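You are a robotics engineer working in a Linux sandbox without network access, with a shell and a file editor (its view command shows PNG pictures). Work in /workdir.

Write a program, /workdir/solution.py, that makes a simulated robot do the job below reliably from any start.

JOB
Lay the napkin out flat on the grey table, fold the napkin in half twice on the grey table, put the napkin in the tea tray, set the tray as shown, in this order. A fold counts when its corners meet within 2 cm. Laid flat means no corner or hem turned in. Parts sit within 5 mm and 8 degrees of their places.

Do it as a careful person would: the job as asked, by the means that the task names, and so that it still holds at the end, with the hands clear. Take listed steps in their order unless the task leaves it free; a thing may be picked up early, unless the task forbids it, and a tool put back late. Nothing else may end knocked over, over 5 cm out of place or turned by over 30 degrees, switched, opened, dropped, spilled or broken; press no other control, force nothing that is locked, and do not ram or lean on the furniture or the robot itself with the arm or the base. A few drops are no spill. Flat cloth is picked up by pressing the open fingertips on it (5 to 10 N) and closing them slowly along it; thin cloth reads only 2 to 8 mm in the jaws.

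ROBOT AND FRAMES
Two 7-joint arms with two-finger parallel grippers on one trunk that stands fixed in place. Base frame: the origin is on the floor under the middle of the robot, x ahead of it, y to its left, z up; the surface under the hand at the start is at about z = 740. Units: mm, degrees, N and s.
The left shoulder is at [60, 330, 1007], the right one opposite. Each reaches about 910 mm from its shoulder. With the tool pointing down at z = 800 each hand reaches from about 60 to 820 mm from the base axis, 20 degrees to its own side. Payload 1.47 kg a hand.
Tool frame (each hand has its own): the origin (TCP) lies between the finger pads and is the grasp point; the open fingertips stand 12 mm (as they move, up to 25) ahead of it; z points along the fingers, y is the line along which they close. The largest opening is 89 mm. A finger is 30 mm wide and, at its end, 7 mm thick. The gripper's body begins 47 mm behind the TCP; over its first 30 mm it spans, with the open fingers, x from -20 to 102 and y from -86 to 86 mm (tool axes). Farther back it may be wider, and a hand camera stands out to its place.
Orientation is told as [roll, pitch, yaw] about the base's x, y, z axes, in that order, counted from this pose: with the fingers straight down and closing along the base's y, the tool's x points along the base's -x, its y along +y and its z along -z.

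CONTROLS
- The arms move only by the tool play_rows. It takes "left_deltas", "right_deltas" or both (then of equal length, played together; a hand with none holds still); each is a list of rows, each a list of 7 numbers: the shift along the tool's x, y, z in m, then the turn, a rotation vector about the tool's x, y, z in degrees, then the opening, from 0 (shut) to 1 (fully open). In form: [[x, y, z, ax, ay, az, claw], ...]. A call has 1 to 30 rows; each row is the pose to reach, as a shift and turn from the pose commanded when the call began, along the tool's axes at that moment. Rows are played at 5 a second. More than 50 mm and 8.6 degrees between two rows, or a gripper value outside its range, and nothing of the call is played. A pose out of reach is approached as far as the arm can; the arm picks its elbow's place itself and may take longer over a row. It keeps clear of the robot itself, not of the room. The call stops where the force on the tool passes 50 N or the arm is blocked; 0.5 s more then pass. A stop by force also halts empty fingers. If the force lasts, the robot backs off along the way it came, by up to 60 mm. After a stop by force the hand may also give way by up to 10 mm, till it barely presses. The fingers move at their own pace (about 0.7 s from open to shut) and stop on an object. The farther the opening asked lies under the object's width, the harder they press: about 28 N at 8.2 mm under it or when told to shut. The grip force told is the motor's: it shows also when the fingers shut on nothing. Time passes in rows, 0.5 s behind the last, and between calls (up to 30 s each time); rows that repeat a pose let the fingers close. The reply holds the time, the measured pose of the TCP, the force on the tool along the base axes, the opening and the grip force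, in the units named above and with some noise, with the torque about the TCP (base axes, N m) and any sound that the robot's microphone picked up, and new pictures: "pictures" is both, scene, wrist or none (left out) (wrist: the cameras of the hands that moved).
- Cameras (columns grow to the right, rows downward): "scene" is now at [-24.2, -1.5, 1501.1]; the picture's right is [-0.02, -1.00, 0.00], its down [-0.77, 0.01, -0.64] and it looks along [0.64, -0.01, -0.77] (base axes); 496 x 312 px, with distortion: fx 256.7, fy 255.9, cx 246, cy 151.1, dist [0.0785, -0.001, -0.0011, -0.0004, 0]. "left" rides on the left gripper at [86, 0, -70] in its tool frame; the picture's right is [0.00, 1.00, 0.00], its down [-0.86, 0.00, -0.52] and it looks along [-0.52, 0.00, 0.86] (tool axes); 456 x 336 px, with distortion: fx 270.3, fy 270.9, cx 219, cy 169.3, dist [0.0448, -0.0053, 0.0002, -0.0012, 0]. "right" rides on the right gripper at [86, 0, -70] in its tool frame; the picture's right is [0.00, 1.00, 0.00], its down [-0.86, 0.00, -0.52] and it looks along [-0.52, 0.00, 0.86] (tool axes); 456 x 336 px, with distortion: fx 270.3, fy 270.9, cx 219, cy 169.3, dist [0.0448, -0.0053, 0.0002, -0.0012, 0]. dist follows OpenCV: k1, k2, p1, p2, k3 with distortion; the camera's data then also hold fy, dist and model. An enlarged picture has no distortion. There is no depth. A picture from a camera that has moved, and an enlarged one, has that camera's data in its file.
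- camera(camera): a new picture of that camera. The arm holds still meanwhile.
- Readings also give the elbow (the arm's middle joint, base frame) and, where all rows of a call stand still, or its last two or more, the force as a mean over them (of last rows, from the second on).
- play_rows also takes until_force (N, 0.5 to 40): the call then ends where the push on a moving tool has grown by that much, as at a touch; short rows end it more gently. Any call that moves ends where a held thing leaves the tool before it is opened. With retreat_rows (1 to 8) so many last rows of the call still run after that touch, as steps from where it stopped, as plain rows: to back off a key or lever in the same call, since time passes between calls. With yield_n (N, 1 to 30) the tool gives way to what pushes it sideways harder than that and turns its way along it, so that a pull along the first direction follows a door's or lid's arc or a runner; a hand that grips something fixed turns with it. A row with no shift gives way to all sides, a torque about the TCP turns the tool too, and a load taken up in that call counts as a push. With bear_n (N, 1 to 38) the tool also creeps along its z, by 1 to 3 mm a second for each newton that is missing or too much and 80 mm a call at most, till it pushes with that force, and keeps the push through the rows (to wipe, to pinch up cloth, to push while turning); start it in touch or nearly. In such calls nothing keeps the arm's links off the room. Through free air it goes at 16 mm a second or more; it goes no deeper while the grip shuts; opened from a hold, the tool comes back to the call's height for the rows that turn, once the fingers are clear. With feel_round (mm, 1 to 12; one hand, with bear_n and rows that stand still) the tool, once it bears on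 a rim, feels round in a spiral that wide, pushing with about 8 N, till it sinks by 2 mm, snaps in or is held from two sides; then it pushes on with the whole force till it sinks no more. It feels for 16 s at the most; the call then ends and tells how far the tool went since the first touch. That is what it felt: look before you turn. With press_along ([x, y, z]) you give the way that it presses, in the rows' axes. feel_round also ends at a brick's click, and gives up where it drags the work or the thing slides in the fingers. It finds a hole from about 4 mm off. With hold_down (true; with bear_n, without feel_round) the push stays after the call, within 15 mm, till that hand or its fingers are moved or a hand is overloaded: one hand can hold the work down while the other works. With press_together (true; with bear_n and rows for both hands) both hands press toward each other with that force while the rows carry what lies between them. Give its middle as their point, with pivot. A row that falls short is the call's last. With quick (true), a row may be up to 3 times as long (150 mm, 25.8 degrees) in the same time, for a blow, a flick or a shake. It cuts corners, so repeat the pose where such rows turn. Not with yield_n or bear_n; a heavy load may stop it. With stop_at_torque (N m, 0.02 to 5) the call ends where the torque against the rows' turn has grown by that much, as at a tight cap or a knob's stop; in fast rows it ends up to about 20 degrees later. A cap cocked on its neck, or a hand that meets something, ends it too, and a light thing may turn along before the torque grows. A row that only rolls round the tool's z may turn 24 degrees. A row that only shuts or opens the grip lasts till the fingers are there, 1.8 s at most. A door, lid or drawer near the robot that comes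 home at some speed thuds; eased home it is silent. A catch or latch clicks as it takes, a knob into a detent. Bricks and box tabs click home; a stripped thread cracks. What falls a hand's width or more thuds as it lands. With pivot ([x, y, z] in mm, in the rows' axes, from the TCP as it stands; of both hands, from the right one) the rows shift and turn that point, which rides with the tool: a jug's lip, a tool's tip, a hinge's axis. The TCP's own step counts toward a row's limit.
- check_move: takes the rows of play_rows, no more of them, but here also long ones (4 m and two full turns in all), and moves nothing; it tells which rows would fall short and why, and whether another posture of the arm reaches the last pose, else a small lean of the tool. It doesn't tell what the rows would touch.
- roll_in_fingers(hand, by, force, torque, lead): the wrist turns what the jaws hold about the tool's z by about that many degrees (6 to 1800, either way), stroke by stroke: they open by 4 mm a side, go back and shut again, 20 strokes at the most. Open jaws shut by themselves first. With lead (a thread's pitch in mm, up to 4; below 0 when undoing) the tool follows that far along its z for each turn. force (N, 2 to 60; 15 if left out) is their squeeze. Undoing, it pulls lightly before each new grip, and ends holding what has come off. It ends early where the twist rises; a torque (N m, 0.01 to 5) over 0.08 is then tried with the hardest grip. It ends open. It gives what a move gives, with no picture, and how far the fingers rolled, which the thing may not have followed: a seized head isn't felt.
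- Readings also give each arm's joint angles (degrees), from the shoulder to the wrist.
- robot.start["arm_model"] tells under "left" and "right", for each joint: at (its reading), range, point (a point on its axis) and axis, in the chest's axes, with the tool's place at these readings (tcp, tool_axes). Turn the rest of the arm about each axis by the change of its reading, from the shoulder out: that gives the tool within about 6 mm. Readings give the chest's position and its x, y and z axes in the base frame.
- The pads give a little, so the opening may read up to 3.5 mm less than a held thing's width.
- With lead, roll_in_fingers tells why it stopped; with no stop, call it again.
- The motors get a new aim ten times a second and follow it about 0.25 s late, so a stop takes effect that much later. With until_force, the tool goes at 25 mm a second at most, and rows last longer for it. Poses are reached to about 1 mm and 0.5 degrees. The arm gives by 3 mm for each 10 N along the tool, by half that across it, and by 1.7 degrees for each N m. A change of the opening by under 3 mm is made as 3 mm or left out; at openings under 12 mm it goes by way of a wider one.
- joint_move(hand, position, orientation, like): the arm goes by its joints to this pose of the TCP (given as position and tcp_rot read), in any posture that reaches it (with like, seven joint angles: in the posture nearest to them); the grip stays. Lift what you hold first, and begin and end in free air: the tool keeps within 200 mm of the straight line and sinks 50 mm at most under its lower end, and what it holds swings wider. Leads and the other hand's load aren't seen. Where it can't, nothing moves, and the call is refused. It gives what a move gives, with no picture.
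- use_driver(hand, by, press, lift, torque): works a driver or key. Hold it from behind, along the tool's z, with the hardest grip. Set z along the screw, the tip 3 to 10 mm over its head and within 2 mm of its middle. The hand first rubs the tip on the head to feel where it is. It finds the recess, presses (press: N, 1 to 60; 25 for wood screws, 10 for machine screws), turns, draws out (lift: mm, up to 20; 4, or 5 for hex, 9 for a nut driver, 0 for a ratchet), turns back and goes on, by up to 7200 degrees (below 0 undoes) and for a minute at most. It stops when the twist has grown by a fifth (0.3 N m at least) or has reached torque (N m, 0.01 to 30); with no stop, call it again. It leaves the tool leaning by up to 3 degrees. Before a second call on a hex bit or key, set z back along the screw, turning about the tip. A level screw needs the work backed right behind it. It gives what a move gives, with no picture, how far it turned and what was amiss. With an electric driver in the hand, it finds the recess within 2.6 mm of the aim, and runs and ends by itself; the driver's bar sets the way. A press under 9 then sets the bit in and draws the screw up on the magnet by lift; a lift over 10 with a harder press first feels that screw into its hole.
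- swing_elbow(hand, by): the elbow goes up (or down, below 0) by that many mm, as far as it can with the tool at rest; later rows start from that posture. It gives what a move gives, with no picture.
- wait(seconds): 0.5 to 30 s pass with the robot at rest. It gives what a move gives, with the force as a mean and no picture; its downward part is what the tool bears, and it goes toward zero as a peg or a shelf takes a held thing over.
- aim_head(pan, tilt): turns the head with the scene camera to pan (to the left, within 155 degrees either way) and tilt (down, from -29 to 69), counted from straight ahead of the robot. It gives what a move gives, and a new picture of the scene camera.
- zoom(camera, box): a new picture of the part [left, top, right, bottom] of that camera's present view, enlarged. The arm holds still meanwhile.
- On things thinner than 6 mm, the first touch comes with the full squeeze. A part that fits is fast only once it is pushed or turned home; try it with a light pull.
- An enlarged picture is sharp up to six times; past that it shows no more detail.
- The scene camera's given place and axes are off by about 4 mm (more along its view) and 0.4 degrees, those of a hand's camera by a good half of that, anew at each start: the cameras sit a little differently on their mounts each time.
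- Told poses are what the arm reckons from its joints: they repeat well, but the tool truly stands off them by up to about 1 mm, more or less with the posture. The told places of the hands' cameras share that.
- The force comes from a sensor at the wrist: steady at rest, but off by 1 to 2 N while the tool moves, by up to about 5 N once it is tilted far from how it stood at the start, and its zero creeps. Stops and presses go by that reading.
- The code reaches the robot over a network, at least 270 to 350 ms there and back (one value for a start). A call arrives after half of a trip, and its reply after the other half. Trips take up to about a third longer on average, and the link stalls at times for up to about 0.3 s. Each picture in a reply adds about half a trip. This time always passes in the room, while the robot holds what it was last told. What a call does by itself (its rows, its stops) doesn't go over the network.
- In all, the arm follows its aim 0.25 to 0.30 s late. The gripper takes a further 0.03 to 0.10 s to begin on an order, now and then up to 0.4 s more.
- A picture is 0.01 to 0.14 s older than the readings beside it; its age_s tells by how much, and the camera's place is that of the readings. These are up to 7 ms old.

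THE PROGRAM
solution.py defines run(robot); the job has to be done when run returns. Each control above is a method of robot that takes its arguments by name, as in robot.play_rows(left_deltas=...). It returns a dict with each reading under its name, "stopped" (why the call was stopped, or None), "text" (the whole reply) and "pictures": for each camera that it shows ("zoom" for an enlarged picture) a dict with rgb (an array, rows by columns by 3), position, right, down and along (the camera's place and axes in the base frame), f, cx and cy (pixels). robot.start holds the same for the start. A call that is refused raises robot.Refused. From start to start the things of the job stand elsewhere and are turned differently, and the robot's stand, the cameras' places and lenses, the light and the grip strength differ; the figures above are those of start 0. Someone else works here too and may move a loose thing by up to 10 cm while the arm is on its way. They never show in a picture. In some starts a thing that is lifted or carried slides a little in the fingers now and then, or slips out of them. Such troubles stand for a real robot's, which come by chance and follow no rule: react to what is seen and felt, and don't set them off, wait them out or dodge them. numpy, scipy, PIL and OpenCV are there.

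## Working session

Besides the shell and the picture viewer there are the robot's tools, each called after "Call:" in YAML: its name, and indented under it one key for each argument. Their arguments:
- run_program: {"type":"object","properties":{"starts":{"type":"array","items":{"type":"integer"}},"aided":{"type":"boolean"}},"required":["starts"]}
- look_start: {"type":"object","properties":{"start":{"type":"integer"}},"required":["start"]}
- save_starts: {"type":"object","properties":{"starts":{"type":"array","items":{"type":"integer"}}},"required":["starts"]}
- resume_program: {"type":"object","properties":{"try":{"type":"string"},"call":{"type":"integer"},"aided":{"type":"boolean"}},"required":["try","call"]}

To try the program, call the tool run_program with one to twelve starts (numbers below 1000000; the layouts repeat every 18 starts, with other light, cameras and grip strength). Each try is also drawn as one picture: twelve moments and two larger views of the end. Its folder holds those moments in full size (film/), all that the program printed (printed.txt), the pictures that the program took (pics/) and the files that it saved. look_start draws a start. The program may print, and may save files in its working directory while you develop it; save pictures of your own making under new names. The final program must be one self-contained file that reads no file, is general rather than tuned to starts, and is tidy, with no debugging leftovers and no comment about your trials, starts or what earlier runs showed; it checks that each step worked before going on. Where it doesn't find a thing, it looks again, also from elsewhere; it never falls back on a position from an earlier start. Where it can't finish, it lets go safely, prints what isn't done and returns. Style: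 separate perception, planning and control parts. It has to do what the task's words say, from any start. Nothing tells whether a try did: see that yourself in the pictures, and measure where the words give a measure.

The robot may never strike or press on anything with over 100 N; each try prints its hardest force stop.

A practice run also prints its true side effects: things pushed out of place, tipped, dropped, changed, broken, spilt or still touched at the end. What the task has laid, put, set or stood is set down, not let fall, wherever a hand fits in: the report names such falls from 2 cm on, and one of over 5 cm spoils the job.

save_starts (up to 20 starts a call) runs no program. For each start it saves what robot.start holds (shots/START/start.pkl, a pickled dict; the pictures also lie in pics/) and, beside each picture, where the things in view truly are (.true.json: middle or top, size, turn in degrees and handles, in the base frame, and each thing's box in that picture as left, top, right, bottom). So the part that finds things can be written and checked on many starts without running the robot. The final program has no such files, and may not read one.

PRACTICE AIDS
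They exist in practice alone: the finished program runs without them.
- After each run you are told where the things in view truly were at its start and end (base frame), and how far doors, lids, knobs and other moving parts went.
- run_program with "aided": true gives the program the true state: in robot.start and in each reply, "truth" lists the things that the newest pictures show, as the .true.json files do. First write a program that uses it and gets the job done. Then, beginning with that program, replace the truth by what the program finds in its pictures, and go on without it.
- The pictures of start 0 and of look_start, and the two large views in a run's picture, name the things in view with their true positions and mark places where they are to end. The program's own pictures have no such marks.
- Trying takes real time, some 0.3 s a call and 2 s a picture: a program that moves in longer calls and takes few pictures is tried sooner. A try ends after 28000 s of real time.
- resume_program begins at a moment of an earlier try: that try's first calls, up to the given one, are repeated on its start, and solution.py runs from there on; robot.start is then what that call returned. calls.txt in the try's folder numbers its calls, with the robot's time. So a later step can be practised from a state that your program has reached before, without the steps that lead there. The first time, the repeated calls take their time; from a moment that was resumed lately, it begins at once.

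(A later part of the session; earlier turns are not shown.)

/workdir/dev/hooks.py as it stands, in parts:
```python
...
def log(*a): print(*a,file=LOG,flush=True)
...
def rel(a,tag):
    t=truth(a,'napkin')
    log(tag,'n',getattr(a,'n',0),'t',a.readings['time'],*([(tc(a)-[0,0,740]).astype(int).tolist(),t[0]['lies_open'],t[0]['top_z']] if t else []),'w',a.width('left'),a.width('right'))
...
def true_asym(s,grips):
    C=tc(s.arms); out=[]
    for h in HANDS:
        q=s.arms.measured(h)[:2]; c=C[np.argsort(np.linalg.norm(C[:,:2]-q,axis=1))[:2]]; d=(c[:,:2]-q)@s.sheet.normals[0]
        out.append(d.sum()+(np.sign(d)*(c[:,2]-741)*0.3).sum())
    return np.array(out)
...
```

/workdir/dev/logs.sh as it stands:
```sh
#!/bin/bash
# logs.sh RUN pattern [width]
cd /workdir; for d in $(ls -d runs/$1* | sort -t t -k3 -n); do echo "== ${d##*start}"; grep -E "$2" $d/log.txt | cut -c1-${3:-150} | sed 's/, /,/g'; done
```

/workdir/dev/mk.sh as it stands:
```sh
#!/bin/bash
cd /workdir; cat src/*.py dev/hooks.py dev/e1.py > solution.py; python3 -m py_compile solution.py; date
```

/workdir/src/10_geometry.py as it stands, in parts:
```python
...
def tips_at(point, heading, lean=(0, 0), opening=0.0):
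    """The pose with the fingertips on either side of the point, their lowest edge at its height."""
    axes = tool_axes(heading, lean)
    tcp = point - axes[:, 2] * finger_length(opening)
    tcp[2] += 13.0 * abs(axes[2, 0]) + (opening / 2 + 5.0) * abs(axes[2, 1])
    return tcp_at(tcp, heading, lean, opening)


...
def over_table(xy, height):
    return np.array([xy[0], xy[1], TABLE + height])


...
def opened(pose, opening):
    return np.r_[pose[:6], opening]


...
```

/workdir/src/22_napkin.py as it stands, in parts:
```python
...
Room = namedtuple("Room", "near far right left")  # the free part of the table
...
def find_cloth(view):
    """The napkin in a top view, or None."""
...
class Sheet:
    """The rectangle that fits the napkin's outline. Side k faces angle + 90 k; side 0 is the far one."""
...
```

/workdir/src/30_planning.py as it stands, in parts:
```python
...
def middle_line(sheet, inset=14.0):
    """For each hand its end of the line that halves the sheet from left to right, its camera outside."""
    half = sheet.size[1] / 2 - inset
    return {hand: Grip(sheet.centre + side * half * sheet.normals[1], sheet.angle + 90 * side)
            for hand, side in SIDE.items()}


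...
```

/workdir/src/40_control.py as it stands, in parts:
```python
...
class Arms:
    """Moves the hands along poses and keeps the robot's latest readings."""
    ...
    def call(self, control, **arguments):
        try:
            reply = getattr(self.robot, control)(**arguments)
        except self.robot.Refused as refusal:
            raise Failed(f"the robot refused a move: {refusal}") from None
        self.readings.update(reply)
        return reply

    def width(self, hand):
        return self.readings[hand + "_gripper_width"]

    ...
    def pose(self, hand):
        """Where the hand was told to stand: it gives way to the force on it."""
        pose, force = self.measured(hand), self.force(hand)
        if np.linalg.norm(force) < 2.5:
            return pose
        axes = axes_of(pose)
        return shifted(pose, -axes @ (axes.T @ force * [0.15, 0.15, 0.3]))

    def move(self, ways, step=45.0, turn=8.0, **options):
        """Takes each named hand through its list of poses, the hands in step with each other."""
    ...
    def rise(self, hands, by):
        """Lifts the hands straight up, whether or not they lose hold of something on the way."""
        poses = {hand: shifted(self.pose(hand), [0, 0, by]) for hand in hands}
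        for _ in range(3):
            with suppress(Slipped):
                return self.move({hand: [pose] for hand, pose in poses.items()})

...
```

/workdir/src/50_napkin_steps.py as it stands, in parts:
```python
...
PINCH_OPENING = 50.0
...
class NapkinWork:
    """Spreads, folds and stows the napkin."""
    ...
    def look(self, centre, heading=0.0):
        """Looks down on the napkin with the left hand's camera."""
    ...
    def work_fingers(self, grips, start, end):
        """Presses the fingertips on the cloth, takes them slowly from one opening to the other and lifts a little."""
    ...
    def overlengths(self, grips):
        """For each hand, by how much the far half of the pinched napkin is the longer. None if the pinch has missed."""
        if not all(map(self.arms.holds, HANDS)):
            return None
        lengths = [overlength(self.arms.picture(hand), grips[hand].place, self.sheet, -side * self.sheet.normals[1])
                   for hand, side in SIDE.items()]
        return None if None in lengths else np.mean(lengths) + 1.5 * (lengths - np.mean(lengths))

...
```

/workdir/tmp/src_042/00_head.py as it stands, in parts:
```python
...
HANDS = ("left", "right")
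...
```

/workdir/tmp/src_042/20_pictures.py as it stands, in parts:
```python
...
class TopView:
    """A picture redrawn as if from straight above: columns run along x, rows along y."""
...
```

Call:
run_program:
  starts: [108,109,111,113,115,116,117,118,120,121,122,125]
  aided: true

```text
start 108: the program ran to its end; ended at 270 s after 106 calls; force stops 0; side effects: none; picture: runs/043_start108/film.png
truly, at the start (base frame, mm): napkin middle [649.0, 396.0, 759.0], its own corners [[604.0, 395.0, 742.0], [635.0, 484.0, 752.0], [712.0, 349.0, 785.0], [630.0, 299.0, 741.0]], 28% lying open; grey table top [750.0, -35.0, 740.0], turned 90.0 degrees; tea tray top [669.0, -277.0, 745.0], turned -94.0 degrees; tea tray middle [672.0, -228.0, 749.0], turned -94.0 degrees; red saucer middle [492.0, -37.0, 756.0], turned -118.0 degrees; green tea beaker middle [492.0, -218.0, 774.0], turned -90.0 degrees; red saucer middle [492.0, -146.0, 756.0], turned -90.0 degrees; green tea beaker middle [492.0, -286.0, 774.0], turned -90.0 degrees; copper tea caddy middle [492.0, -354.0, 779.0], turned -90.0 degrees; cup board middle [492.0, -210.0, 744.0], turned -90.0 degrees
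truly, at the end (base frame, mm): napkin middle [495.0, 382.0, 746.0], its own corners [[437.0, 294.0, 743.0], [404.0, 470.0, 740.0], [434.0, 289.0, 741.0], [433.0, 279.0, 742.0]], 34% lying open; grey table top [750.0, -35.0, 740.0], turned 90.0 degrees; tea tray top [669.0, -277.0, 745.0], turned -94.0 degrees; tea tray middle [672.0, -228.0, 749.0], turned -94.0 degrees; red saucer middle [492.0, -37.0, 756.0], turned -118.0 degrees; green tea beaker middle [492.0, -218.0, 774.0], turned -90.0 degrees; red saucer middle [492.0, -146.0, 756.0], turned -90.0 degrees; green tea beaker middle [492.0, -286.0, 774.0], turned -90.0 degrees; copper tea caddy middle [492.0, -354.0, 779.0], turned -90.0 degrees; cup board middle [492.0, -210.0, 744.0], turned -90.0 degrees
truly, parts that move: green mailer left front ear turns from 90 (shut) to 0 (open) degrees: -0 at the start, -0 to -0 on the way, -0 at the end
EXC

start 109: the program ran to its end; ended at 178 s after 74 calls; force stops 0; side effects: none; picture: runs/043_start109/film.png
truly, at the start (base frame, mm): napkin middle [562.0, 254.0, 758.0], its own corners [[488.0, 255.0, 741.0], [553.0, 337.0, 747.0], [694.0, 296.0, 741.0], [535.0, 155.0, 741.0]], 33% lying open; grey table top [700.0, -185.0, 740.0], turned 90.0 degrees; tea tray top [642.0, -423.0, 745.0], turned -92.0 degrees; tea tray middle [644.0, -373.0, 749.0], turned -92.0 degrees; red saucer middle [443.0, -207.0, 756.0], turned -89.0 degrees; green tea beaker middle [446.0, -355.0, 774.0], turned -89.0 degrees; red saucer middle [445.0, -283.0, 756.0], turned -89.0 degrees; green tea beaker middle [447.0, -423.0, 774.0], turned -89.0 degrees; copper tea caddy middle [456.0, -546.0, 774.0], turned 178.0 degrees; cup board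 middle [446.0, -347.0, 744.0], turned -89.0 degrees
truly, at the end (base frame, mm): napkin middle [528.0, 70.0, 743.0], its own corners [[384.0, 204.0, 741.0], [660.0, 219.0, 742.0], [651.0, -72.0, 741.0], [419.0, -80.0, 754.0]], 86% lying open; grey table top [700.0, -185.0, 740.0], turned 90.0 degrees; tea tray top [642.0, -423.0, 745.0], turned -92.0 degrees; tea tray middle [644.0, -373.0, 749.0], turned -92.0 degrees; red saucer middle [443.0, -207.0, 756.0], turned -89.0 degrees; green tea beaker middle [446.0, -355.0, 774.0], turned -89.0 degrees; red saucer middle [445.0, -283.0, 756.0], turned -89.0 degrees; green tea beaker middle [447.0, -423.0, 774.0], turned -89.0 degrees; copper tea caddy middle [456.0, -546.0, 774.0], turned 178.0 degrees; cup board middle [446.0, -347.0, 744.0], turned -89.0 degrees
EXC

start 111: the program ran to its end; ended at 424 s after 186 calls; force stops 0; side effects: none; picture: runs/043_start111/film.png
truly, at the start (base frame, mm): napkin middle [423.0, 373.0, 759.0], its own corners [[384.0, 388.0, 741.0], [456.0, 447.0, 746.0], [547.0, 358.0, 755.0], [359.0, 281.0, 741.0]], 33% lying open; grey table top [600.0, -85.0, 740.0], turned 90.0 degrees; tea tray top [528.0, -315.0, 745.0], turned -90.0 degrees; tea tray middle [528.0, -265.0, 749.0], turned -90.0 degrees; red saucer middle [530.0, -32.0, 747.0], turned -64.0 degrees; green tea beaker middle [342.0, -268.0, 774.0], turned -90.0 degrees; red saucer middle [342.0, -196.0, 756.0], turned -90.0 degrees; green tea beaker middle [360.0, -370.0, 774.0], turned 72.0 degrees; copper tea caddy middle [386.0, -475.0, 770.0], turned 126.0 degrees; cup board middle [342.0, -260.0, 744.0], turned -90.0 degrees
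truly, at the end (base frame, mm): napkin middle [498.0, -312.0, 751.0], its own corners [[525.0, -217.0, 747.0], [519.0, -223.0, 751.0], [533.0, -222.0, 747.0], [527.0, -219.0, 747.0]], 25% lying open; grey table top [600.0, -85.0, 740.0], turned 90.0 degrees; tea tray top [528.0, -315.0, 745.0], turned -90.0 degrees; tea tray middle [528.0, -265.0, 749.0], turned -90.0 degrees; red saucer middle [600.0, -158.0, 752.0], turned -97.0 degrees; green tea beaker middle [599.0, -158.0, 779.0], turned -58.0 degrees; red saucer middle [456.0, -158.0, 752.0], turned -166.0 degrees; green tea beaker middle [455.0, -158.0, 779.0], turned 79.0 degrees; copper tea caddy middle [529.0, -157.0, 775.0], turned 151.0 degrees; cup board middle [343.0, -260.0, 744.0], turned -90.0 degrees

start 113: the program ran to its end; ended at 257 s after 91 calls; force stops 0; side effects: none; picture: runs/043_start113/film.png
truly, at the start (base frame, mm): napkin middle [630.0, 164.0, 759.0], its own corners [[588.0, 214.0, 750.0], [688.0, 228.0, 746.0], [744.0, 111.0, 741.0], [573.0, 102.0, 743.0]], 33% lying open; grey table top [750.0, -235.0, 740.0], turned 90.0 degrees; tea tray top [684.0, -475.0, 745.0], turned -91.0 degrees; tea tray middle [685.0, -425.0, 749.0], turned -91.0 degrees; red saucer middle [502.0, -143.0, 747.0], turned -31.0 degrees; green tea beaker middle [492.0, -418.0, 774.0], turned -90.0 degrees; red saucer middle [492.0, -346.0, 756.0], turned -90.0 degrees; green tea beaker middle [503.0, -503.0, 774.0], turned -147.0 degrees; copper tea caddy middle [510.0, -636.0, 770.0], turned 136.0 degrees; cup board middle [492.0, -410.0, 744.0], turned -90.0 degrees
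truly, at the end (base frame, mm): napkin middle [629.0, 83.0, 742.0], its own corners [[541.0, 256.0, 755.0], [800.0, 183.0, 742.0], [709.0, -92.0, 741.0], [460.0, -20.0, 741.0]], 90% lying open; grey table top [750.0, -235.0, 740.0], turned 90.0 degrees; tea tray top [684.0, -475.0, 745.0], turned -91.0 degrees; tea tray middle [685.0, -425.0, 749.0], turned -91.0 degrees; red saucer middle [502.0, -143.0, 747.0], turned -31.0 degrees; green tea beaker middle [492.0, -418.0, 774.0], turned -90.0 degrees; red saucer middle [492.0, -346.0, 756.0], turned -90.0 degrees; green tea beaker middle [503.0, -503.0, 774.0], turned -147.0 degrees; copper tea caddy middle [510.0, -636.0, 770.0], turned 136.0 degrees; cup board middle [492.0, -410.0, 744.0], turned -90.0 degrees
EXC

start 115: the program ran to its end; ended at 327 s after 122 calls; force stops 0; side effects: tt cloth is still touched; picture: runs/043_start115/film.png
truly, at the start (base frame, mm): napkin middle [511.0, 256.0, 761.0], its own corners [[458.0, 283.0, 741.0], [547.0, 336.0, 746.0], [605.0, 231.0, 767.0], [463.0, 174.0, 742.0]], 33% lying open; grey table top [650.0, -235.0, 740.0], turned 90.0 degrees; tea tray top [607.0, -469.0, 745.0], turned -90.0 degrees; tea tray middle [607.0, -419.0, 749.0], turned -90.0 degrees; red saucer middle [392.0, -270.0, 756.0], turned -90.0 degrees; green tea beaker middle [415.0, -419.0, 774.0], turned -20.0 degrees; red saucer middle [392.0, -346.0, 756.0], turned -90.0 degrees; green tea beaker middle [417.0, -639.0, 765.0], turned -41.0 degrees; copper tea caddy middle [469.0, -495.0, 771.0], turned 71.0 degrees; cup board middle [392.0, -410.0, 744.0], turned -90.0 degrees
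truly, at the end (base frame, mm): napkin middle [449.0, 58.0, 853.0], its own corners [[462.0, 30.0, 758.0], [448.0, 16.0, 779.0], [434.0, 41.0, 754.0], [464.0, 36.0, 756.0]], 11% lying open; grey table top [650.0, -235.0, 740.0], turned 90.0 degrees; tea tray top [607.0, -469.0, 745.0], turned -90.0 degrees; tea tray middle [607.0, -419.0, 749.0], turned -90.0 degrees; red saucer middle [392.0, -270.0, 756.0], turned -90.0 degrees; green tea beaker middle [415.0, -419.0, 774.0], turned -20.0 degrees; red saucer middle [392.0, -346.0, 756.0], turned -90.0 degrees; copper tea caddy middle [469.0, -495.0, 771.0], turned 71.0 degrees
EXC

start 116: the program ran to its end; ended at 229 s after 81 calls; force stops 0; side effects: none; picture: runs/043_start116/film.png
truly, at the start (base frame, mm): napkin middle [606.0, 389.0, 758.0], its own corners [[557.0, 414.0, 741.0], [623.0, 482.0, 755.0], [736.0, 383.0, 741.0], [553.0, 331.0, 741.0]], 33% lying open; grey table top [800.0, -85.0, 740.0], turned 90.0 degrees; tea tray top [740.0, -330.0, 745.0], turned -95.0 degrees; tea tray middle [744.0, -280.0, 749.0], turned -95.0 degrees; red saucer middle [606.0, -27.0, 747.0], turned 66.0 degrees; green tea beaker middle [542.0, -281.0, 774.0], turned -89.0 degrees; red saucer middle [542.0, -209.0, 756.0], turned -89.0 degrees; green tea beaker middle [543.0, -349.0, 774.0], turned -89.0 degrees; copper tea caddy middle [557.0, -503.0, 762.0], turned -177.0 degrees; cup board middle [542.0, -273.0, 744.0], turned -89.0 degrees
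truly, at the end (base frame, mm): napkin middle [652.0, 184.0, 742.0], its own corners [[519.0, 332.0, 742.0], [800.0, 325.0, 741.0], [791.0, 39.0, 741.0], [510.0, 50.0, 751.0]], 94% lying open; grey table top [800.0, -85.0, 740.0], turned 90.0 degrees; tea tray top [740.0, -330.0, 745.0], turned -95.0 degrees; tea tray middle [744.0, -280.0, 749.0], turned -95.0 degrees; red saucer middle [606.0, -27.0, 747.0], turned 66.0 degrees; green tea beaker middle [542.0, -281.0, 774.0], turned -89.0 degrees; red saucer middle [542.0, -209.0, 756.0], turned -89.0 degrees; green tea beaker middle [543.0, -349.0, 774.0], turned -89.0 degrees; copper tea caddy middle [557.0, -503.0, 762.0], turned -177.0 degrees; cup board middle [542.0, -273.0, 744.0], turned -89.0 degrees
truly, parts that move: green mailer left front ear turns from 90 (shut) to 0 (open) degrees: -0 at the start, -0 to -0 on the way, -0 at the end
EXC

start 117: the program ran to its end; ended at 442 s after 156 calls; force stops 0; side effects: tt cloth is still touched; picture: runs/043_start117/film.png
truly, at the start (base frame, mm): napkin middle [492.0, 276.0, 756.0], its own corners [[419.0, 277.0, 741.0], [499.0, 358.0, 748.0], [640.0, 265.0, 741.0], [499.0, 182.0, 743.0]], 33% lying open; grey table top [600.0, -185.0, 740.0], turned 90.0 degrees; tea tray top [535.0, -421.0, 745.0], turned -93.0 degrees; tea tray middle [538.0, -371.0, 749.0], turned -93.0 degrees; red saucer middle [341.0, -187.0, 756.0], turned -21.0 degrees; green tea beaker middle [342.0, -368.0, 774.0], turned -90.0 degrees; red saucer middle [342.0, -296.0, 756.0], turned -90.0 degrees; green tea beaker middle [342.0, -436.0, 774.0], turned -90.0 degrees; copper tea caddy middle [391.0, -586.0, 770.0], turned 116.0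 degrees; cup board middle [342.0, -360.0, 744.0], turned -90.0 degrees; tea tray leaflet middle [795.0, -124.0, 873.0], turned -89.0 degrees
truly, at the end (base frame, mm): napkin middle [397.0, 351.0, 743.0], its own corners [[393.0, 249.0, 742.0], [418.0, 276.0, 744.0], [381.0, 251.0, 741.0], [394.0, 242.0, 741.0]], 28% lying open; grey table top [600.0, -185.0, 740.0], turned 90.0 degrees; tea tray top [535.0, -421.0, 745.0], turned -93.0 degrees; tea tray middle [538.0, -371.0, 749.0], turned -93.0 degrees; red saucer middle [341.0, -187.0, 756.0], turned -21.0 degrees; green tea beaker middle [342.0, -368.0, 774.0], turned -90.0 degrees; red saucer middle [342.0, -296.0, 756.0], turned -90.0 degrees; green tea beaker middle [342.0, -436.0, 774.0], turned -90.0 degrees; copper tea caddy middle [391.0, -586.0, 770.0], turned 116.0 degrees; cup board middle [342.0, -360.0, 744.0], turned -90.0 degrees
EXC

start 118: the program ran to its end; ended at 300 s after 137 calls; force stops 0; side effects: none; picture: runs/043_start118/film.png
truly, at the start (base frame, mm): napkin middle [531.0, 195.0, 758.0], its own corners [[509.0, 224.0, 741.0], [587.0, 261.0, 759.0], [638.0, 106.0, 741.0], [457.0, 156.0, 742.0]], 34% lying open; grey table top [650.0, -235.0, 740.0], turned 90.0 degrees; tea tray top [604.0, -490.0, 745.0], turned -90.0 degrees; tea tray middle [605.0, -440.0, 749.0], turned -90.0 degrees; red saucer middle [407.0, -214.0, 752.0], turned 100.0 degrees; green tea beaker middle [392.0, -418.0, 774.0], turned -90.0 degrees; red saucer middle [392.0, -346.0, 756.0], turned -90.0 degrees; green tea beaker middle [415.0, -486.0, 774.0], turned -94.0 degrees; copper tea caddy middle [430.0, -632.0, 770.0], turned -152.0 degrees; cup board middle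 [392.0, -410.0, 744.0], turned -90.0 degrees; tea tray leaflet middle [849.0, -95.0, 873.0], turned -90.0 degrees
truly, at the end (base frame, mm): napkin middle [687.0, 209.0, 742.0], its own corners [[530.0, 87.0, 755.0], [560.0, 372.0, 741.0], [848.0, 335.0, 741.0], [794.0, 77.0, 741.0]], 96% lying open; grey table top [650.0, -235.0, 740.0], turned 90.0 degrees; tea tray top [604.0, -490.0, 745.0], turned -90.0 degrees; tea tray middle [605.0, -440.0, 749.0], turned -90.0 degrees; red saucer middle [407.0, -214.0, 752.0], turned 100.0 degrees; green tea beaker middle [392.0, -418.0, 774.0], turned -90.0 degrees; red saucer middle [392.0, -346.0, 756.0], turned -90.0 degrees; green tea beaker middle [415.0, -486.0, 774.0], turned -94.0 degrees; copper tea caddy middle [430.0, -632.0, 770.0], turned -152.0 degrees; cup board middle [392.0, -410.0, 744.0], turned -90.0 degrees
EXC

start 120: the program ran to its end; ended at 571 s after 239 calls; force stops 0; side effects: none; picture: runs/043_start120/film.png
truly, at the start (base frame, mm): napkin middle [532.0, 286.0, 757.0], its own corners [[462.0, 284.0, 740.0], [543.0, 385.0, 763.0], [670.0, 322.0, 741.0], [496.0, 222.0, 741.0]], 34% lying open; grey table top [700.0, -135.0, 740.0], turned 90.0 degrees; tea tray top [653.0, -389.0, 745.0], turned -87.0 degrees; tea tray middle [651.0, -339.0, 749.0], turned -87.0 degrees; red saucer middle [459.0, -116.0, 752.0], turned 26.0 degrees; green tea beaker middle [442.0, -318.0, 774.0], turned -90.0 degrees; red saucer middle [442.0, -246.0, 756.0], turned -90.0 degrees; green tea beaker middle [461.0, -404.0, 774.0], turned 64.0 degrees; copper tea caddy middle [471.0, -537.0, 762.0], turned -178.0 degrees; cup board middle [442.0, -310.0, 744.0],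 turned -90.0 degrees
truly, at the end (base frame, mm): napkin middle [632.0, -374.0, 753.0], its own corners [[674.0, -282.0, 758.0], [666.0, -290.0, 755.0], [668.0, -291.0, 746.0], [666.0, -283.0, 753.0]], 25% lying open; grey table top [700.0, -135.0, 740.0], turned 90.0 degrees; tea tray top [653.0, -389.0, 745.0], turned -87.0 degrees; tea tray middle [651.0, -339.0, 749.0], turned -87.0 degrees; red saucer middle [572.0, -233.0, 752.0], turned -35.0 degrees; green tea beaker middle [719.0, -225.0, 779.0], turned -95.0 degrees; red saucer middle [718.0, -226.0, 752.0], turned -150.0 degrees; green tea beaker middle [571.0, -233.0, 779.0], turned 79.0 degrees; copper tea caddy middle [646.0, -231.0, 775.0], turned -97.0 degrees; cup board middle [439.0, -310.0, 744.0], turned -89.0 degrees

start 121: the program ran to its end; ended at 158 s after 65 calls; force stops 0; side effects: none; picture: runs/043_start121/film.png
truly, at the start (base frame, mm): napkin middle [653.0, 408.0, 758.0], its own corners [[547.0, 418.0, 741.0], [652.0, 494.0, 745.0], [792.0, 414.0, 741.0], [610.0, 330.0, 741.0]], 35% lying open; grey table top [750.0, -35.0, 740.0], turned 90.0 degrees; tea tray top [678.0, -306.0, 745.0], turned -97.0 degrees; tea tray middle [684.0, -256.0, 749.0], turned -97.0 degrees; red saucer middle [492.0, -70.0, 756.0], turned -90.0 degrees; green tea beaker middle [492.0, -218.0, 774.0], turned -90.0 degrees; red saucer middle [492.0, -146.0, 756.0], turned -90.0 degrees; green tea beaker middle [499.0, -433.0, 765.0], turned -7.0 degrees; copper tea caddy middle [501.0, -327.0, 779.0], turned 18.0 degrees; cup board middle [492.0, -210.0, 744.0], turned -90.0 degrees
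truly, at the end (base frame, mm): napkin middle [661.0, 178.0, 741.0], its own corners [[579.0, 363.0, 742.0], [852.0, 263.0, 743.0], [745.0, -7.0, 741.0], [474.0, 93.0, 741.0]], 98% lying open; grey table top [750.0, -35.0, 740.0], turned 90.0 degrees; tea tray top [678.0, -306.0, 745.0], turned -97.0 degrees; tea tray middle [684.0, -256.0, 749.0], turned -97.0 degrees; red saucer middle [492.0, -70.0, 756.0], turned -90.0 degrees; green tea beaker middle [492.0, -218.0, 774.0], turned -90.0 degrees; red saucer middle [492.0, -146.0, 756.0], turned -90.0 degrees; green tea beaker middle [499.0, -433.0, 765.0], turned -7.0 degrees; copper tea caddy middle [501.0, -327.0, 779.0], turned 18.0 degrees; cup board middle [492.0, -210.0, 744.0], turned -90.0 degrees
truly, parts that move: green mailer left front ear turns from 90 (shut) to 0 (open) degrees: -0 at the start, -0 to -0 on the way, -0 at the end; green mailer front wall turns from 90 (shut) to 0 (open) degrees: -0 at the start, -0 to -0 on the way, -0 at the end
EXC

start 122: the program ran to its end; ended at 428 s after 195 calls; force stops 0; side effects: none; picture: runs/043_start122/film.png
truly, at the start (base frame, mm): napkin middle [464.0, 275.0, 757.0], its own corners [[435.0, 300.0, 741.0], [527.0, 342.0, 748.0], [579.0, 199.0, 741.0], [416.0, 203.0, 741.0]], 36% lying open; grey table top [650.0, -185.0, 740.0], turned 90.0 degrees; tea tray top [601.0, -446.0, 745.0], turned -92.0 degrees; tea tray middle [603.0, -396.0, 749.0], turned -92.0 degrees; red saucer middle [402.0, -94.0, 747.0], turned -62.0 degrees; green tea beaker middle [392.0, -368.0, 774.0], turned -90.0 degrees; red saucer middle [392.0, -296.0, 756.0], turned -90.0 degrees; green tea beaker middle [392.0, -436.0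, 774.0], turned -90.0 degrees; copper tea caddy middle [393.0, -591.0, 770.0], turned 34.0 degrees; cup board middle [392.0, -360.0, 744.0], turned -90.0 degrees
truly, at the end (base frame, mm): napkin middle [573.0, -447.0, 757.0], its own corners [[607.0, -356.0, 747.0], [632.0, -374.0, 747.0], [619.0, -367.0, 746.0], [603.0, -360.0, 746.0]], 21% lying open; grey table top [650.0, -185.0, 740.0], turned 90.0 degrees; tea tray top [601.0, -446.0, 745.0], turned -92.0 degrees; tea tray middle [603.0, -396.0, 749.0], turned -92.0 degrees; red saucer middle [533.0, -286.0, 752.0], turned -99.0 degrees; green tea beaker middle [680.0, -290.0, 779.0], turned -26.0 degrees; red saucer middle [679.0, -290.0, 752.0], turned 171.0 degrees; green tea beaker middle [532.0, -286.0, 779.0], turned -74.0 degrees; copper tea caddy middle [607.0, -288.0, 775.0], turned 71.0 degrees; cup board middle [392.0, -360.0, 744.0], turned -90.0 degrees

start 125: the program ran to its end; ended at 709 s after 295 calls; force stops 0; side effects: none; picture: runs/043_start125/film.png
truly, at the start (base frame, mm): napkin middle [499.0, 337.0, 754.0], its own corners [[441.0, 355.0, 741.0], [552.0, 410.0, 742.0], [627.0, 275.0, 741.0], [452.0, 267.0, 749.0]], 38% lying open; grey table top [600.0, -135.0, 740.0], turned 90.0 degrees; tea tray top [562.0, -386.0, 745.0], turned -89.0 degrees; tea tray middle [562.0, -336.0, 749.0], turned -89.0 degrees; red saucer middle [348.0, -123.0, 753.0], turned -103.0 degrees; green tea beaker middle [342.0, -318.0, 774.0], turned -90.0 degrees; red saucer middle [342.0, -246.0, 756.0], turned -90.0 degrees; green tea beaker middle [342.0, -386.0, 774.0], turned -90.0 degrees; copper tea caddy middle [367.0, -539.0, 762.0], turned 5.0 degrees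; cup board middle [342.0, -310.0, 744.0], turned -90.0 degrees
truly, at the end (base frame, mm): napkin middle [547.0, -366.0, 755.0], its own corners [[583.0, -278.0, 759.0], [578.0, -279.0, 762.0], [578.0, -282.0, 749.0], [570.0, -281.0, 758.0]], 23% lying open; grey table top [600.0, -135.0, 740.0], turned 90.0 degrees; tea tray top [562.0, -386.0, 745.0], turned -89.0 degrees; tea tray middle [562.0, -336.0, 749.0], turned -89.0 degrees; red saucer middle [487.0, -229.0, 752.0], turned -136.0 degrees; green tea beaker middle [632.0, -226.0, 779.0], turned -153.0 degrees; red saucer middle [633.0, -227.0, 752.0], turned 156.0 degrees; green tea beaker middle [488.0, -229.0, 779.0], turned -59.0 degrees; copper tea caddy middle [562.0, -228.0, 775.0], turned 9.0 degrees; cup board middle [343.0, -310.0, 744.0], turned -90.0 degrees
```

```bash
cd /workdir; bash dev/logs.sh 043 "^GAPS[123]|FLAT|ASYM|Error|Failed:|^off|^END|STOPPED" 130 | sed 's/<run_path>.//; s/ASYM //; s/ w [0-9.]* [0-9.]*$//' | tr '\n' '|' | sed 's/|==/\n==/g'
```

```text
== 108|FLAT [290. 285. 288. 290.] [5. 1. 1. 1.]|56 true [13.  1.] seen []|STOPPED 59 stopped in row 1 (left hand): the held thing left the tool; the commanded pose is now the measured one|71 true [-2.  5.] seen [8,9]|STOPPED 74 stopped in row 1 (left hand): the held thing left the tool; the commanded pose is now the measured one|86 true [-6. -7.] seen [0,-2]|GAPS1 [12.2  6.8] [[-8,-7,6],[-3,-6,1]]|GAPS2 [179.1  10.1] [[3,5,2],[-1,-10,1]]|Failed: the second fold is not true
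== 109|FLAT [290. 292. 289. 286.] [ 1.  2.  1. 14.]|50 true [28.  1.] seen [22,8]|STOPPED 53 stopped in row 1 (left hand): the held thing left the tool; the commanded pose is now the measured one|65 true [21. 32.] seen [23,32]|STOPPED 68 stopped in row 1 (left hand): the held thing left the tool; the commanded pose is now the measured one|GAPS1 [276.4 232.5] [[-276,-15,-1],[-232,-8,13]]|Failed: the napkin could not be pinched at its middle
== 111|FLAT [289. 292. 292. 288.] [9. 1. 1. 5.]|43 true [-3. -1.] seen [-3,-2]|GAPS1 [10.3  5.9] [[-1,5,9],[1,5,3]]|GAPS2 11.0 [[0,0,0],[1,7,5],[4,6,0],[4,10,2]]|GAPS3 14.6 [[0,0,0],[-6,-6,4],[8,-5,0],[2,-2,0]]|off [-32.4   2.5]|END [('s',2.0,752,0),('b',3.0,779,0),('s',2.0,752,0),('b',1.0,779,0),('c',1.4,775,0)]
== 113|FLAT [285. 291. 296. 284.] [18.  2.  1.  1.]|52 true [ 33. -31.] seen []|STOPPED 55 stopped in row 1 (left hand): the held thing left the tool; the commanded pose is now the measured one|67 true [ 24. -29.] seen [7,-19]|STOPPED 70 stopped in row 1 (right hand): the held thing left the tool; the commanded pose is now the measured one|82 true [31. -3.] seen [17,11]|STOPPED 85 stopped in row 1 (left hand): the held thing left the tool; the commanded pose is now the measured one|GAPS1 [269.4 259.2] [[-259,73,13],[-249,72,0]]|Failed: the napkin could not be pinched at its middle
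== 115|FLAT [290. 289. 292. 292.] [4. 1. 1. 1.]|54 true [ 8. -1.] seen []|STOPPED 57 stopped in row 1 (left hand): the held thing left the tool; the commanded pose is now the measured one|69 true [ 6. -9.] seen [10,-1]|STOPPED 72 stopped in row 1 (left hand): the held thing left the tool; the commanded pose is now the measured one|84 true [ 3. -2.] seen [3,6]|GAPS1 [8.8 3.3] [[-8,3,2],[3,1,1]]|GAPS2 21.0 [[12,-4,1],[20,2,6],[0,0,0],[3,1,1]]|Failed: the right hand has missed the napkin
== 116|FLAT [292. 289. 285. 284.] [ 2.  1.  1. 11.]|60 true [15. 11.] seen [12,36]|STOPPED 63 stopped in row 1 (left hand): the held thing left the tool; the commanded pose is now the measured one|73 true [16.  7.] seen []|GAPS1 [281.1 281.4] [[-281,7,1],[-281,11,10]]|Failed: the napkin could not be pinched at its middle
== 117|FLAT [289. 292. 290. 289.] [3. 1. 1. 1.]|50 true [26.  1.] seen [27,12]|STOPPED 53 stopped in row 1 (right hand): the held thing left the tool; the commanded pose is now the measured one|65 true [24.  1.] seen [26,10]|STOPPED 68 stopped in row 1 (right hand): the held thing left the tool; the commanded pose is now the measured one|80 true [-17.   5.] seen [-8,6]|STOPPED 83 stopped in row 1 (right hand): the held thing left the tool; the commanded pose is now the measured one|95 true [-30.   0.] seen [-12,-1]|STOPPED 98 stopped in row 1 (left hand): the held thing left the tool; the commanded pose is now the measured one|108 true [-35.   4.] seen []|STOPPED 111 stopped in row 1 (left hand): the held thing left the tool; the commanded pose is now the measured one|123 true [-32.   4.] seen [-10,-2]|GAPS1 [38.5 16.8] [[-35,-16,1],[5,-16,0]]|GAPS2 44.0 [[6,-9,1],[43,-9,3],[0,0,0],[2,-16,0]]|Failed: the overhanging hem is not in the fingers
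== 118|    w.flatten(); C=tc(a); log('FLAT',np.round(np.linalg.norm(C-np.roll(C,-1,0),axis=1)),C[:,2]-740)|Failed: the napkin does not come flat
== 120|FLAT [291. 292. 290. 285.] [1. 1. 1. 1.]|33 true [-16.   3.] seen []|STOPPED 36 stopped in row 1 (right hand): the held thing left the tool; the commanded pose is now the measured one|46 true [-17.   4.] seen []|STOPPED 49 stopped in row 1 (left hand): the held thing left the tool; the commanded pose is now the measured one|59 true [-15.   5.] seen []|STOPPED 62 stopped in row 1 (right hand): the held thing left the tool; the commanded pose is now the measured one|74 true [-15.   4.] seen [-8,2]|GAPS1 [21.1  4.2] [[-21,-2,0],[-3,3,0]]|GAPS2 24.3 [[0,0,0],[20,-1,7],[1,6,0],[-1,9,0]]|GAPS3 16.2 [[6,9,12],[-2,1,9],[0,0,0],[-2,8,7]]|off [-25.2  12.8]|END [('s',3.1,752,0),('b',3.3,779,0),('s',2.6,752,0),('b',3.1,779,0),('c',1.3,775,0)]
== 121|FLAT [291. 294. 293. 288.] [3. 2. 1. 1.]|56 true [22.  3.] seen [20,10]|STOPPED 59 stopped in row 1 (left hand): the held thing left the tool; the commanded pose is now the measured one|GAPS1 [289.7 288.9] [[105,270,1],[-271,100,0]]|Failed: the napkin could not be pinched at its middle
== 122|FLAT [288. 293. 292. 291.] [1. 1. 1. 1.]|43 true [-0.  0.] seen [1,3]|GAPS1 [ 6.2 10.3] [[-1,6,1],[-5,9,0]]|GAPS2 14.3 [[0,0,0],[1,8,3],[2,5,0],[-3,14,0]]|GAPS3 32.2 [[-12,11,1],[13,-7,1],[0,0,0],[-16,7,0]]|off [-33.1  -2.8]|END [('s',0.5,752,0),('b',1.8,779,0),('s',2.4,752,0),('b',0.9,779,0),('c',1.1,775,0)]
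== 125|FLAT [287. 293. 293. 283.] [1. 2. 1. 1.]|58 true [25.  2.] seen [15,-1]|STOPPED 61 stopped in row 1 (right hand): the held thing left the tool; the commanded pose is now the measured one|71 true [1. 5.] seen []|STOPPED 74 stopped in row 1 (left hand): the held thing left the tool; the commanded pose is now the measured one|86 true [12.  3.] seen [9,-3]|STOPPED 89 stopped in row 1 (left hand): the held thing left the tool; the commanded pose is now the measured one|101 true [-16.   5.] seen [-18,-4]|STOPPED 104 stopped in row 1 (right hand): the held thing left the tool; the commanded pose is now the measured one|114 true [-25.  10.] seen []|STOPPED 117 stopped in row 1 (left hand): the held thing left the tool; the commanded pose is now the measured one|129 true [1. 8.] seen [1,2]|GAPS1 [3.2 3.3] [[0,-3,1],[3,1,1]]|GAPS2 5.8 [[-1,-2,3],[0,-3,5],[0,0,0],[2,0,1]]|GAPS3 13.4 [[5,4,10],[0,3,13],[0,0,0],[-8,1,9]]|off [-16.3  18.8]|END [('s',1.6,752,0),('b',2.7,779,0),('s',1.3,752,0),('b',2.3,779,0),('c',2.1,775,0)]|
```

```bash
cd /workdir && grep -h ASYM runs/043*/log.txt | grep 'seen \[\]' | cut -c1-70 | tr '\n' '|'; echo; sed -n '/^cal/,$p' runs/043_start120/log.txt | cut -c1-170 | head -24; grep -c "left the tool" runs/042*/log.txt | tr '\n' ' '; sed -n 28,42p runs/043_start120/calls.txt
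```

```text
ASYM 56 true [13.  1.] seen [] w 2.9 2.3|ASYM 52 true [ 33. -31.] seen [] w 2.2 2.5|ASYM 54 true [ 8. -1.] seen [] w 2.4 2.4|ASYM 73 true [16.  7.] seen [] w 11.7 2.3|ASYM 108 true [-35.   4.] seen [] w 2.3 1.9|ASYM 33 true [-16.   3.] seen [] w 2.1 2.4|ASYM 46 true [-17.   4.] seen [] w 10.5 2.4|ASYM 59 true [-15.   5.] seen [] w 10.8 2.4|ASYM 71 true [1. 5.] seen [] w 2.4 2.1|ASYM 114 true [-25.  10.] seen [] w 2.4 2.4|
cal [ 0.2 -0.1] [0.9 1.6]
ASYM 33 true [-16.   3.] seen [] w 2.1 2.4
STOPPED 36 stopped in row 1 (right hand): the held thing left the tool; the commanded pose is now the measured one
look n 42 t 124.3 [[405, 241, 1], [678, 239, 1], [688, -49, 1], [397, -45, 1]] 0.95 757.0 w 88.9 88.9
sheet [541.8  95.9] [285.6 288.6] 0.4 7.5 4.0 True 2
ASYM 46 true [-17.   4.] seen [] w 10.5 2.4
STOPPED 49 stopped in row 1 (left hand): the held thing left the tool; the commanded pose is now the measured one
look n 55 t 160.4 [[411, 245, 1], [681, 240, 1], [692, -43, 1], [401, -41, 1]] 0.94 758.0 w 88.9 86.8
sheet [544.8  99.9] [284.4 287.5] 0.2 8.5 3.2 True 2
ASYM 59 true [-15.   5.] seen [] w 10.8 2.4
STOPPED 62 stopped in row 1 (right hand): the held thing left the tool; the commanded pose is now the measured one
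look n 68 t 196.6 [[410, 247, 1], [686, 240, 1], [693, -43, 1], [403, -41, 1]] 0.94 756.0 w 88.9 88.9
sheet [547.  100.4] [284.8 289. ] 0.1 6.2 4.2 True 2
ASYM 74 true [-15.   4.] seen [-8, 2] w 10.5 2.1
look n 81 t 236.5 [[410, 229, 1], [431, 231, 1], [423, -64, 1], [420, -61, 1]] 0.51 755.0 w 88.9 88.5
sheet [487.6  85.4] [146.6 294.6] 1.6 4.5 1.7 True 2
GAPS1 [21.1  4.2] [[-21, -2, 0], [-3, 3, 0]]
look n 87 t 252.0 [[391, 485, -9], [410, 484, -11], [386, 194, 1], [383, 198, 1]] 0.5 755.0 w 88.9 88.5
sheet [459.4 337.2] [145.9 292.6] -1.2 6.2 1.7 True 2
scoop n 89 t 259.4 [[394, 483, -12], [414, 485, -7], [386, 198, 1], [383, 202, 1]] 0.49 755.0 w 2.1 88.5
look n 94 t 271.6 [[385, 192, 1], [405, 191, 8], [386, 198, 1], [384, 201, 1]] 0.27 759.0 w 88.9 88.5
sheet [460.4 265.3] [148.1 149.4] 0.5 6.3 5.5 True 2
GAPS2 24.3 [[0, 0, 0], [20, -1, 7], [1, 6, 0], [-1, 9, 0]]
left edge 0.5599881554711033
runs/042_start102/log.txt:1 runs/042_start107/log.txt:0 runs/042_start72/log.txt:0 runs/042_start75/log.txt:0 runs/042_start76/log.txt:0 runs/042_start77/log.txt:0 runs/042_start80/log.txt:0 runs/042_start82/log.txt:0 runs/042_start91/log.txt:0 runs/042_start92/log.txt:0 runs/042_start96/log.txt:0 runs/042_start99/log.txt:0 28 64.2 s joint_move
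29 64.5 s camera
30 68.1 s play_rows
31 69.6 s play_rows
32 80.1 s play_rows
33 81.3 s play_rows
34 82.3 s play_rows
35 113.8 s play_rows
36 115.0 s play_rows
37 116.1 s play_rows
38 117.5 s play_rows
39 120.9 s play_rows
40 122.9 s joint_move
41 124.3 s play_rows
42 124.7 s camera
```

```bash
cd /workdir && cp dev/e1.py dev/e_full.py && cat > dev/e1.py <<'E'
def ft(a,tag):
    st=a.readings; log(tag,'t',st['time'],*[f"{h[0]} z{st[h+'_position'][2]} rot{st[h+'_tcp_rot']} F{st[h+'_ft_force']} T{st[h+'_torque']} w{a.width(h)} g{st[h+'_grip_force']}" for h in HANDS])
@guarded
def run(robot):
    a=Arms(robot); w=NapkinWork(a); w.room=Room(360.5,745,-60,465)
    w.look(np.array([545.,100])); grips=middle_line(w.sheet)
    def tips(hand, height, opening): return opened(tips_at(over_table(grips[hand].place, height), grips[hand].heading, opening=50), opening)
    a.move({h:[tips(h,130,50),tips(h,12,50)] for h in HANDS}); ft(a,'above')
    a.call('wait',seconds=0.5); ft(a,'wait')
    r=a.move({h:[tips(h,5,50)]*8 for h in HANDS},bear_n=10); ft(a,'press'); log(r['text'])
    a.call('wait',seconds=0.5); ft(a,'wait')
    for o0,o1 in ((50,34),(34,18),(18,0)):
        P={h:a.pose(h) for h in HANDS}
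        a.move({h:[opened(P[h],o) for o in np.linspace(o0,o1,5)] for h in HANDS},bear_n=10); ft(a,f'to {o1}'); a.call('camera',camera='left'); log(true_asym(w,grips))
    a.rise(HANDS,30); ft(a,'risen'); w.overlengths(grips)
E
bash dev/mk.sh
```

```text
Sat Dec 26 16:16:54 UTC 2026
```

Call:
resume_program:
  try: "043_start120"
  call: 29
  aided: true

```text
start 120: the program ran to its end; ended at 86 s after 15 calls; force stops 0; side effects: tt cloth is still touched; picture: runs/044_start120/film.png
truly, at the start (base frame, mm): napkin middle [532.0, 286.0, 757.0], its own corners [[462.0, 284.0, 740.0], [543.0, 385.0, 763.0], [670.0, 322.0, 741.0], [496.0, 222.0, 741.0]], 34% lying open; grey table top [700.0, -135.0, 740.0], turned 90.0 degrees; tea tray top [653.0, -389.0, 745.0], turned -87.0 degrees; tea tray middle [651.0, -339.0, 749.0], turned -87.0 degrees; red saucer middle [459.0, -116.0, 752.0], turned 26.0 degrees; green tea beaker middle [442.0, -318.0, 774.0], turned -90.0 degrees; red saucer middle [442.0, -246.0, 756.0], turned -90.0 degrees; green tea beaker middle [461.0, -404.0, 774.0], turned 64.0 degrees; copper tea caddy middle [471.0, -537.0, 762.0], turned -178.0 degrees; cup board middle [442.0, -310.0, 744.0], turned -90.0 degrees
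truly, at the end (base frame, mm): napkin middle [540.0, 90.0, 746.0], its own corners [[414.0, 240.0, 741.0], [665.0, 233.0, 741.0], [664.0, -62.0, 741.0], [415.0, -53.0, 741.0]], 85% lying open; tea tray top [653.0, -389.0, 745.0], turned -87.0 degrees; tea tray middle [651.0, -339.0, 749.0], turned -87.0 degrees; red saucer middle [459.0, -116.0, 752.0], turned 26.0 degrees; green tea beaker middle [442.0, -318.0, 774.0], turned -90.0 degrees; red saucer middle [442.0, -246.0, 756.0], turned -90.0 degrees; green tea beaker middle [461.0, -404.0, 774.0], turned 64.0 degrees; copper tea caddy middle [471.0, -537.0, 762.0], turned -178.0 degrees; cup board middle [442.0, -310.0, 744.0], turned -90.0 degrees; tea tray leaflet middle [911.0, -5.0, 873.0], turned -88.0 degrees
```

```bash
cd /workdir; sed 's/, /,/g' runs/044_start120/log.txt | cut -c1-260
```

```text
look n 2 t 65.7 [[392,234,1],[683,232,1],[683,-60,1],[393,-51,1]] 0.97 752.0 w 88.9 88.9
sheet [538.8  89.9] [286.6 292.5] -0.3 6.4 4.3 True 2
above t 70.3 l z774.5 rot[0.0,-0.3,-90.1] F[0.5,0.1,-0.6] T[-0.02,0.08,0.01] w50.0 g0.0 r z774.5 rot[0.0,-0.1,89.7] F[-0.2,0.0,0.1] T[0.0,-0.02,0.0] w50.0 g0.0
wait t 71.6 l z775.0 rot[0.1,-0.3,-90.1] F[0.0,0.3,0.2] T[-0.04,0.01,0.01] w50.0 g0.0 r z774.7 rot[0.0,-0.2,89.7] F[-0.1,-0.1,0.3] T[0.02,-0.01,0.0] w50.0 g0.1
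press t 74.1 l z763.1 rot[0.0,0.2,-90.1] F[-2.3,1.1,9.8] T[0.0,0.21,-0.01] w50.8 g2.1 r z764.1 rot[-0.1,-0.2,89.7] F[-0.9,-1.0,9.9] T[-0.06,0.13,0.03] w50.8 g1.5
time: 74.1
left_position: [540.8,221.8,763.1]
left_tcp_rot: [0.0,0.2,-90.1]
left_ft_force: [-2.3,1.1,9.8]
left_mean force: [-1.8,0.96,9.11]
left_torque: [0.0,0.21,-0.01]
left_gripper_width: 50.8
left_grip_force: 2.1
left_joint angles: [20.8,23.9,-8.0,123.2,5.5,33.3,98.7]
left_elbow: [217.9,278.1,1254.0]
right_position: [539.8,-41.5,764.1]
right_tcp_rot: [-0.1,-0.2,89.7]
right_ft_force: [-0.9,-1.0,9.9]
right_mean force: [-1.11,-1.1,9.27]
right_torque: [-0.06,0.13,0.03]
right_gripper_width: 50.8
right_grip_force: 1.5
right_joint angles: [9.7,35.8,23.3,106.4,-20.1,41.7,134.5]
right_elbow: [264.0,-274.1,1216.0]
left joints allow a turn about the tool's z of: [320.0,-110.0]
right joints allow a turn about the tool's z of: [90.0,-330.0]
chest position: [-0.2,-0.1,1006.9]
chest axes: [[1.0,0.0,0.0004],[0.0,1.0,0.0001],[-0.0004,-0.0001,1.0]]
head pan,tilt: [-1.1,52.2]
wait t 75.4 l z763.1 rot[0.0,0.2,-90.1] F[-2.1,1.1,9.7] T[0.01,0.24,-0.01] w50.8 g2.0 r z764.1 rot[-0.1,-0.2,89.7] F[-0.9,-1.1,10.0] T[-0.05,0.13,0.03] w50.8 g2.2
to 34 t 78.0 l z765.0 rot[0.1,0.1,-90.2] F[-1.6,-0.2,10.7] T[0.03,0.24,0.02] w33.9 g1.4 r z765.8 rot[-0.2,-0.1,89.8] F[-0.9,-0.1,10.8] T[-0.01,0.14,-0.01] w34.6 g1.7
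[-5.2 -0.6]
to 18 t 80.5 l z765.4 rot[0.3,0.0,-90.2] F[-1.1,0.0,8.9] T[0.01,0.16,0.02] w17.8 g1.2 r z766.4 rot[-0.1,0.0,89.7] F[-0.8,0.3,9.4] T[0.01,0.02,0.0] w17.5 g0.4
[-5.2  0.8]
to 0 t 83.4 l z765.0 rot[0.5,0.0,-90.2] F[-0.1,-0.2,9.7] T[0.04,0.06,0.02] w2.1 g22.0 r z765.9 rot[-0.5,-0.1,89.8] F[-1.2,0.0,10.6] T[-0.04,0.03,0.0] w2.1 g27.9
[-3.2  2.2]
risen t 85.0 l z789.0 rot[0.0,0.0,-90.2] F[0.4,0.2,0.0] T[-0.02,0.06,0.02] w2.1 g21.7 r z789.2 rot[-0.1,0.1,89.8] F[-0.1,-0.3,0.3] T[0.05,-0.02,0.02] w2.1 g27.6
ASYM 15 true [-1.  3.] seen [2,5] w 2.1 2.1
```

```bash
cd /workdir && cat > dev/e1.py <<'E'
def ft(a,tag):
    st=a.readings; log(tag,'t',st['time'],*[f"{h[0]} p{st[h+'_position']} rot{st[h+'_tcp_rot']} F{st[h+'_ft_force']} T{st[h+'_torque']} w{a.width(h)} g{st[h+'_grip_force']}" for h in HANDS])
_c2=Arms.call
def c2(s,c,**k):
    r=_c2(s,c,**k)
    if c=='play_rows': ft(s,str(s.n)); log([l for l in r['text'].split('\n') if not any(x in l for x in ('_position','_rot','_force','torque','width','angles','elbow','joints allow','chest','head pan','time:','mean force'))])
    return r
Arms.call=c2
@guarded
def run(robot):
    a=Arms(robot); w=NapkinWork(a); w.room=Room(360.5,745,-60,465)
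    p=robot.start['pictures']['left']; w.cloth=find_cloth(TopView(p,p['position'],380,fingers=True)); w.sheet=Sheet(w.cloth); grips=middle_line(w.sheet)
    a.move({h: [tips_at(over_table(grip.place, 130), grip.heading, opening=PINCH_OPENING)] for h, grip in grips.items()})
    w.work_fingers(grips,50,0); w.overlengths(grips)
    w.work_fingers(grips,0,75); rel(a,'after')
E
bash dev/mk.sh
```

```text
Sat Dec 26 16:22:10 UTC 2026
```

Call:
resume_program:
  try: "043_start120"
  call: 29
  aided: true

```text
start 120: the program ran to its end; ended at 92 s after 10 calls; force stops 0; side effects: none; picture: runs/045_start120/film.png
truly, at the start (base frame, mm): napkin middle [532.0, 286.0, 757.0], its own corners [[462.0, 284.0, 740.0], [543.0, 385.0, 763.0], [670.0, 322.0, 741.0], [496.0, 222.0, 741.0]], 34% lying open; grey table top [700.0, -135.0, 740.0], turned 90.0 degrees; tea tray top [653.0, -389.0, 745.0], turned -87.0 degrees; tea tray middle [651.0, -339.0, 749.0], turned -87.0 degrees; red saucer middle [459.0, -116.0, 752.0], turned 26.0 degrees; green tea beaker middle [442.0, -318.0, 774.0], turned -90.0 degrees; red saucer middle [442.0, -246.0, 756.0], turned -90.0 degrees; green tea beaker middle [461.0, -404.0, 774.0], turned 64.0 degrees; copper tea caddy middle [471.0, -537.0, 762.0], turned -178.0 degrees; cup board middle [442.0, -310.0, 744.0], turned -90.0 degrees
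truly, at the end (base frame, mm): napkin middle [536.0, 92.0, 742.0], its own corners [[391.0, 233.0, 741.0], [675.0, 236.0, 741.0], [686.0, -49.0, 741.0], [395.0, -48.0, 741.0]], 94% lying open; tea tray top [653.0, -389.0, 745.0], turned -87.0 degrees; tea tray middle [651.0, -339.0, 749.0], turned -87.0 degrees; red saucer middle [459.0, -116.0, 752.0], turned 26.0 degrees; green tea beaker middle [442.0, -318.0, 774.0], turned -90.0 degrees; red saucer middle [442.0, -246.0, 756.0], turned -90.0 degrees; green tea beaker middle [461.0, -404.0, 774.0], turned 64.0 degrees; copper tea caddy middle [471.0, -537.0, 762.0], turned -178.0 degrees; cup board middle [442.0, -310.0, 744.0], turned -90.0 degrees; tea tray leaflet middle [911.0, -5.0, 873.0], turned -88.0 degrees
```

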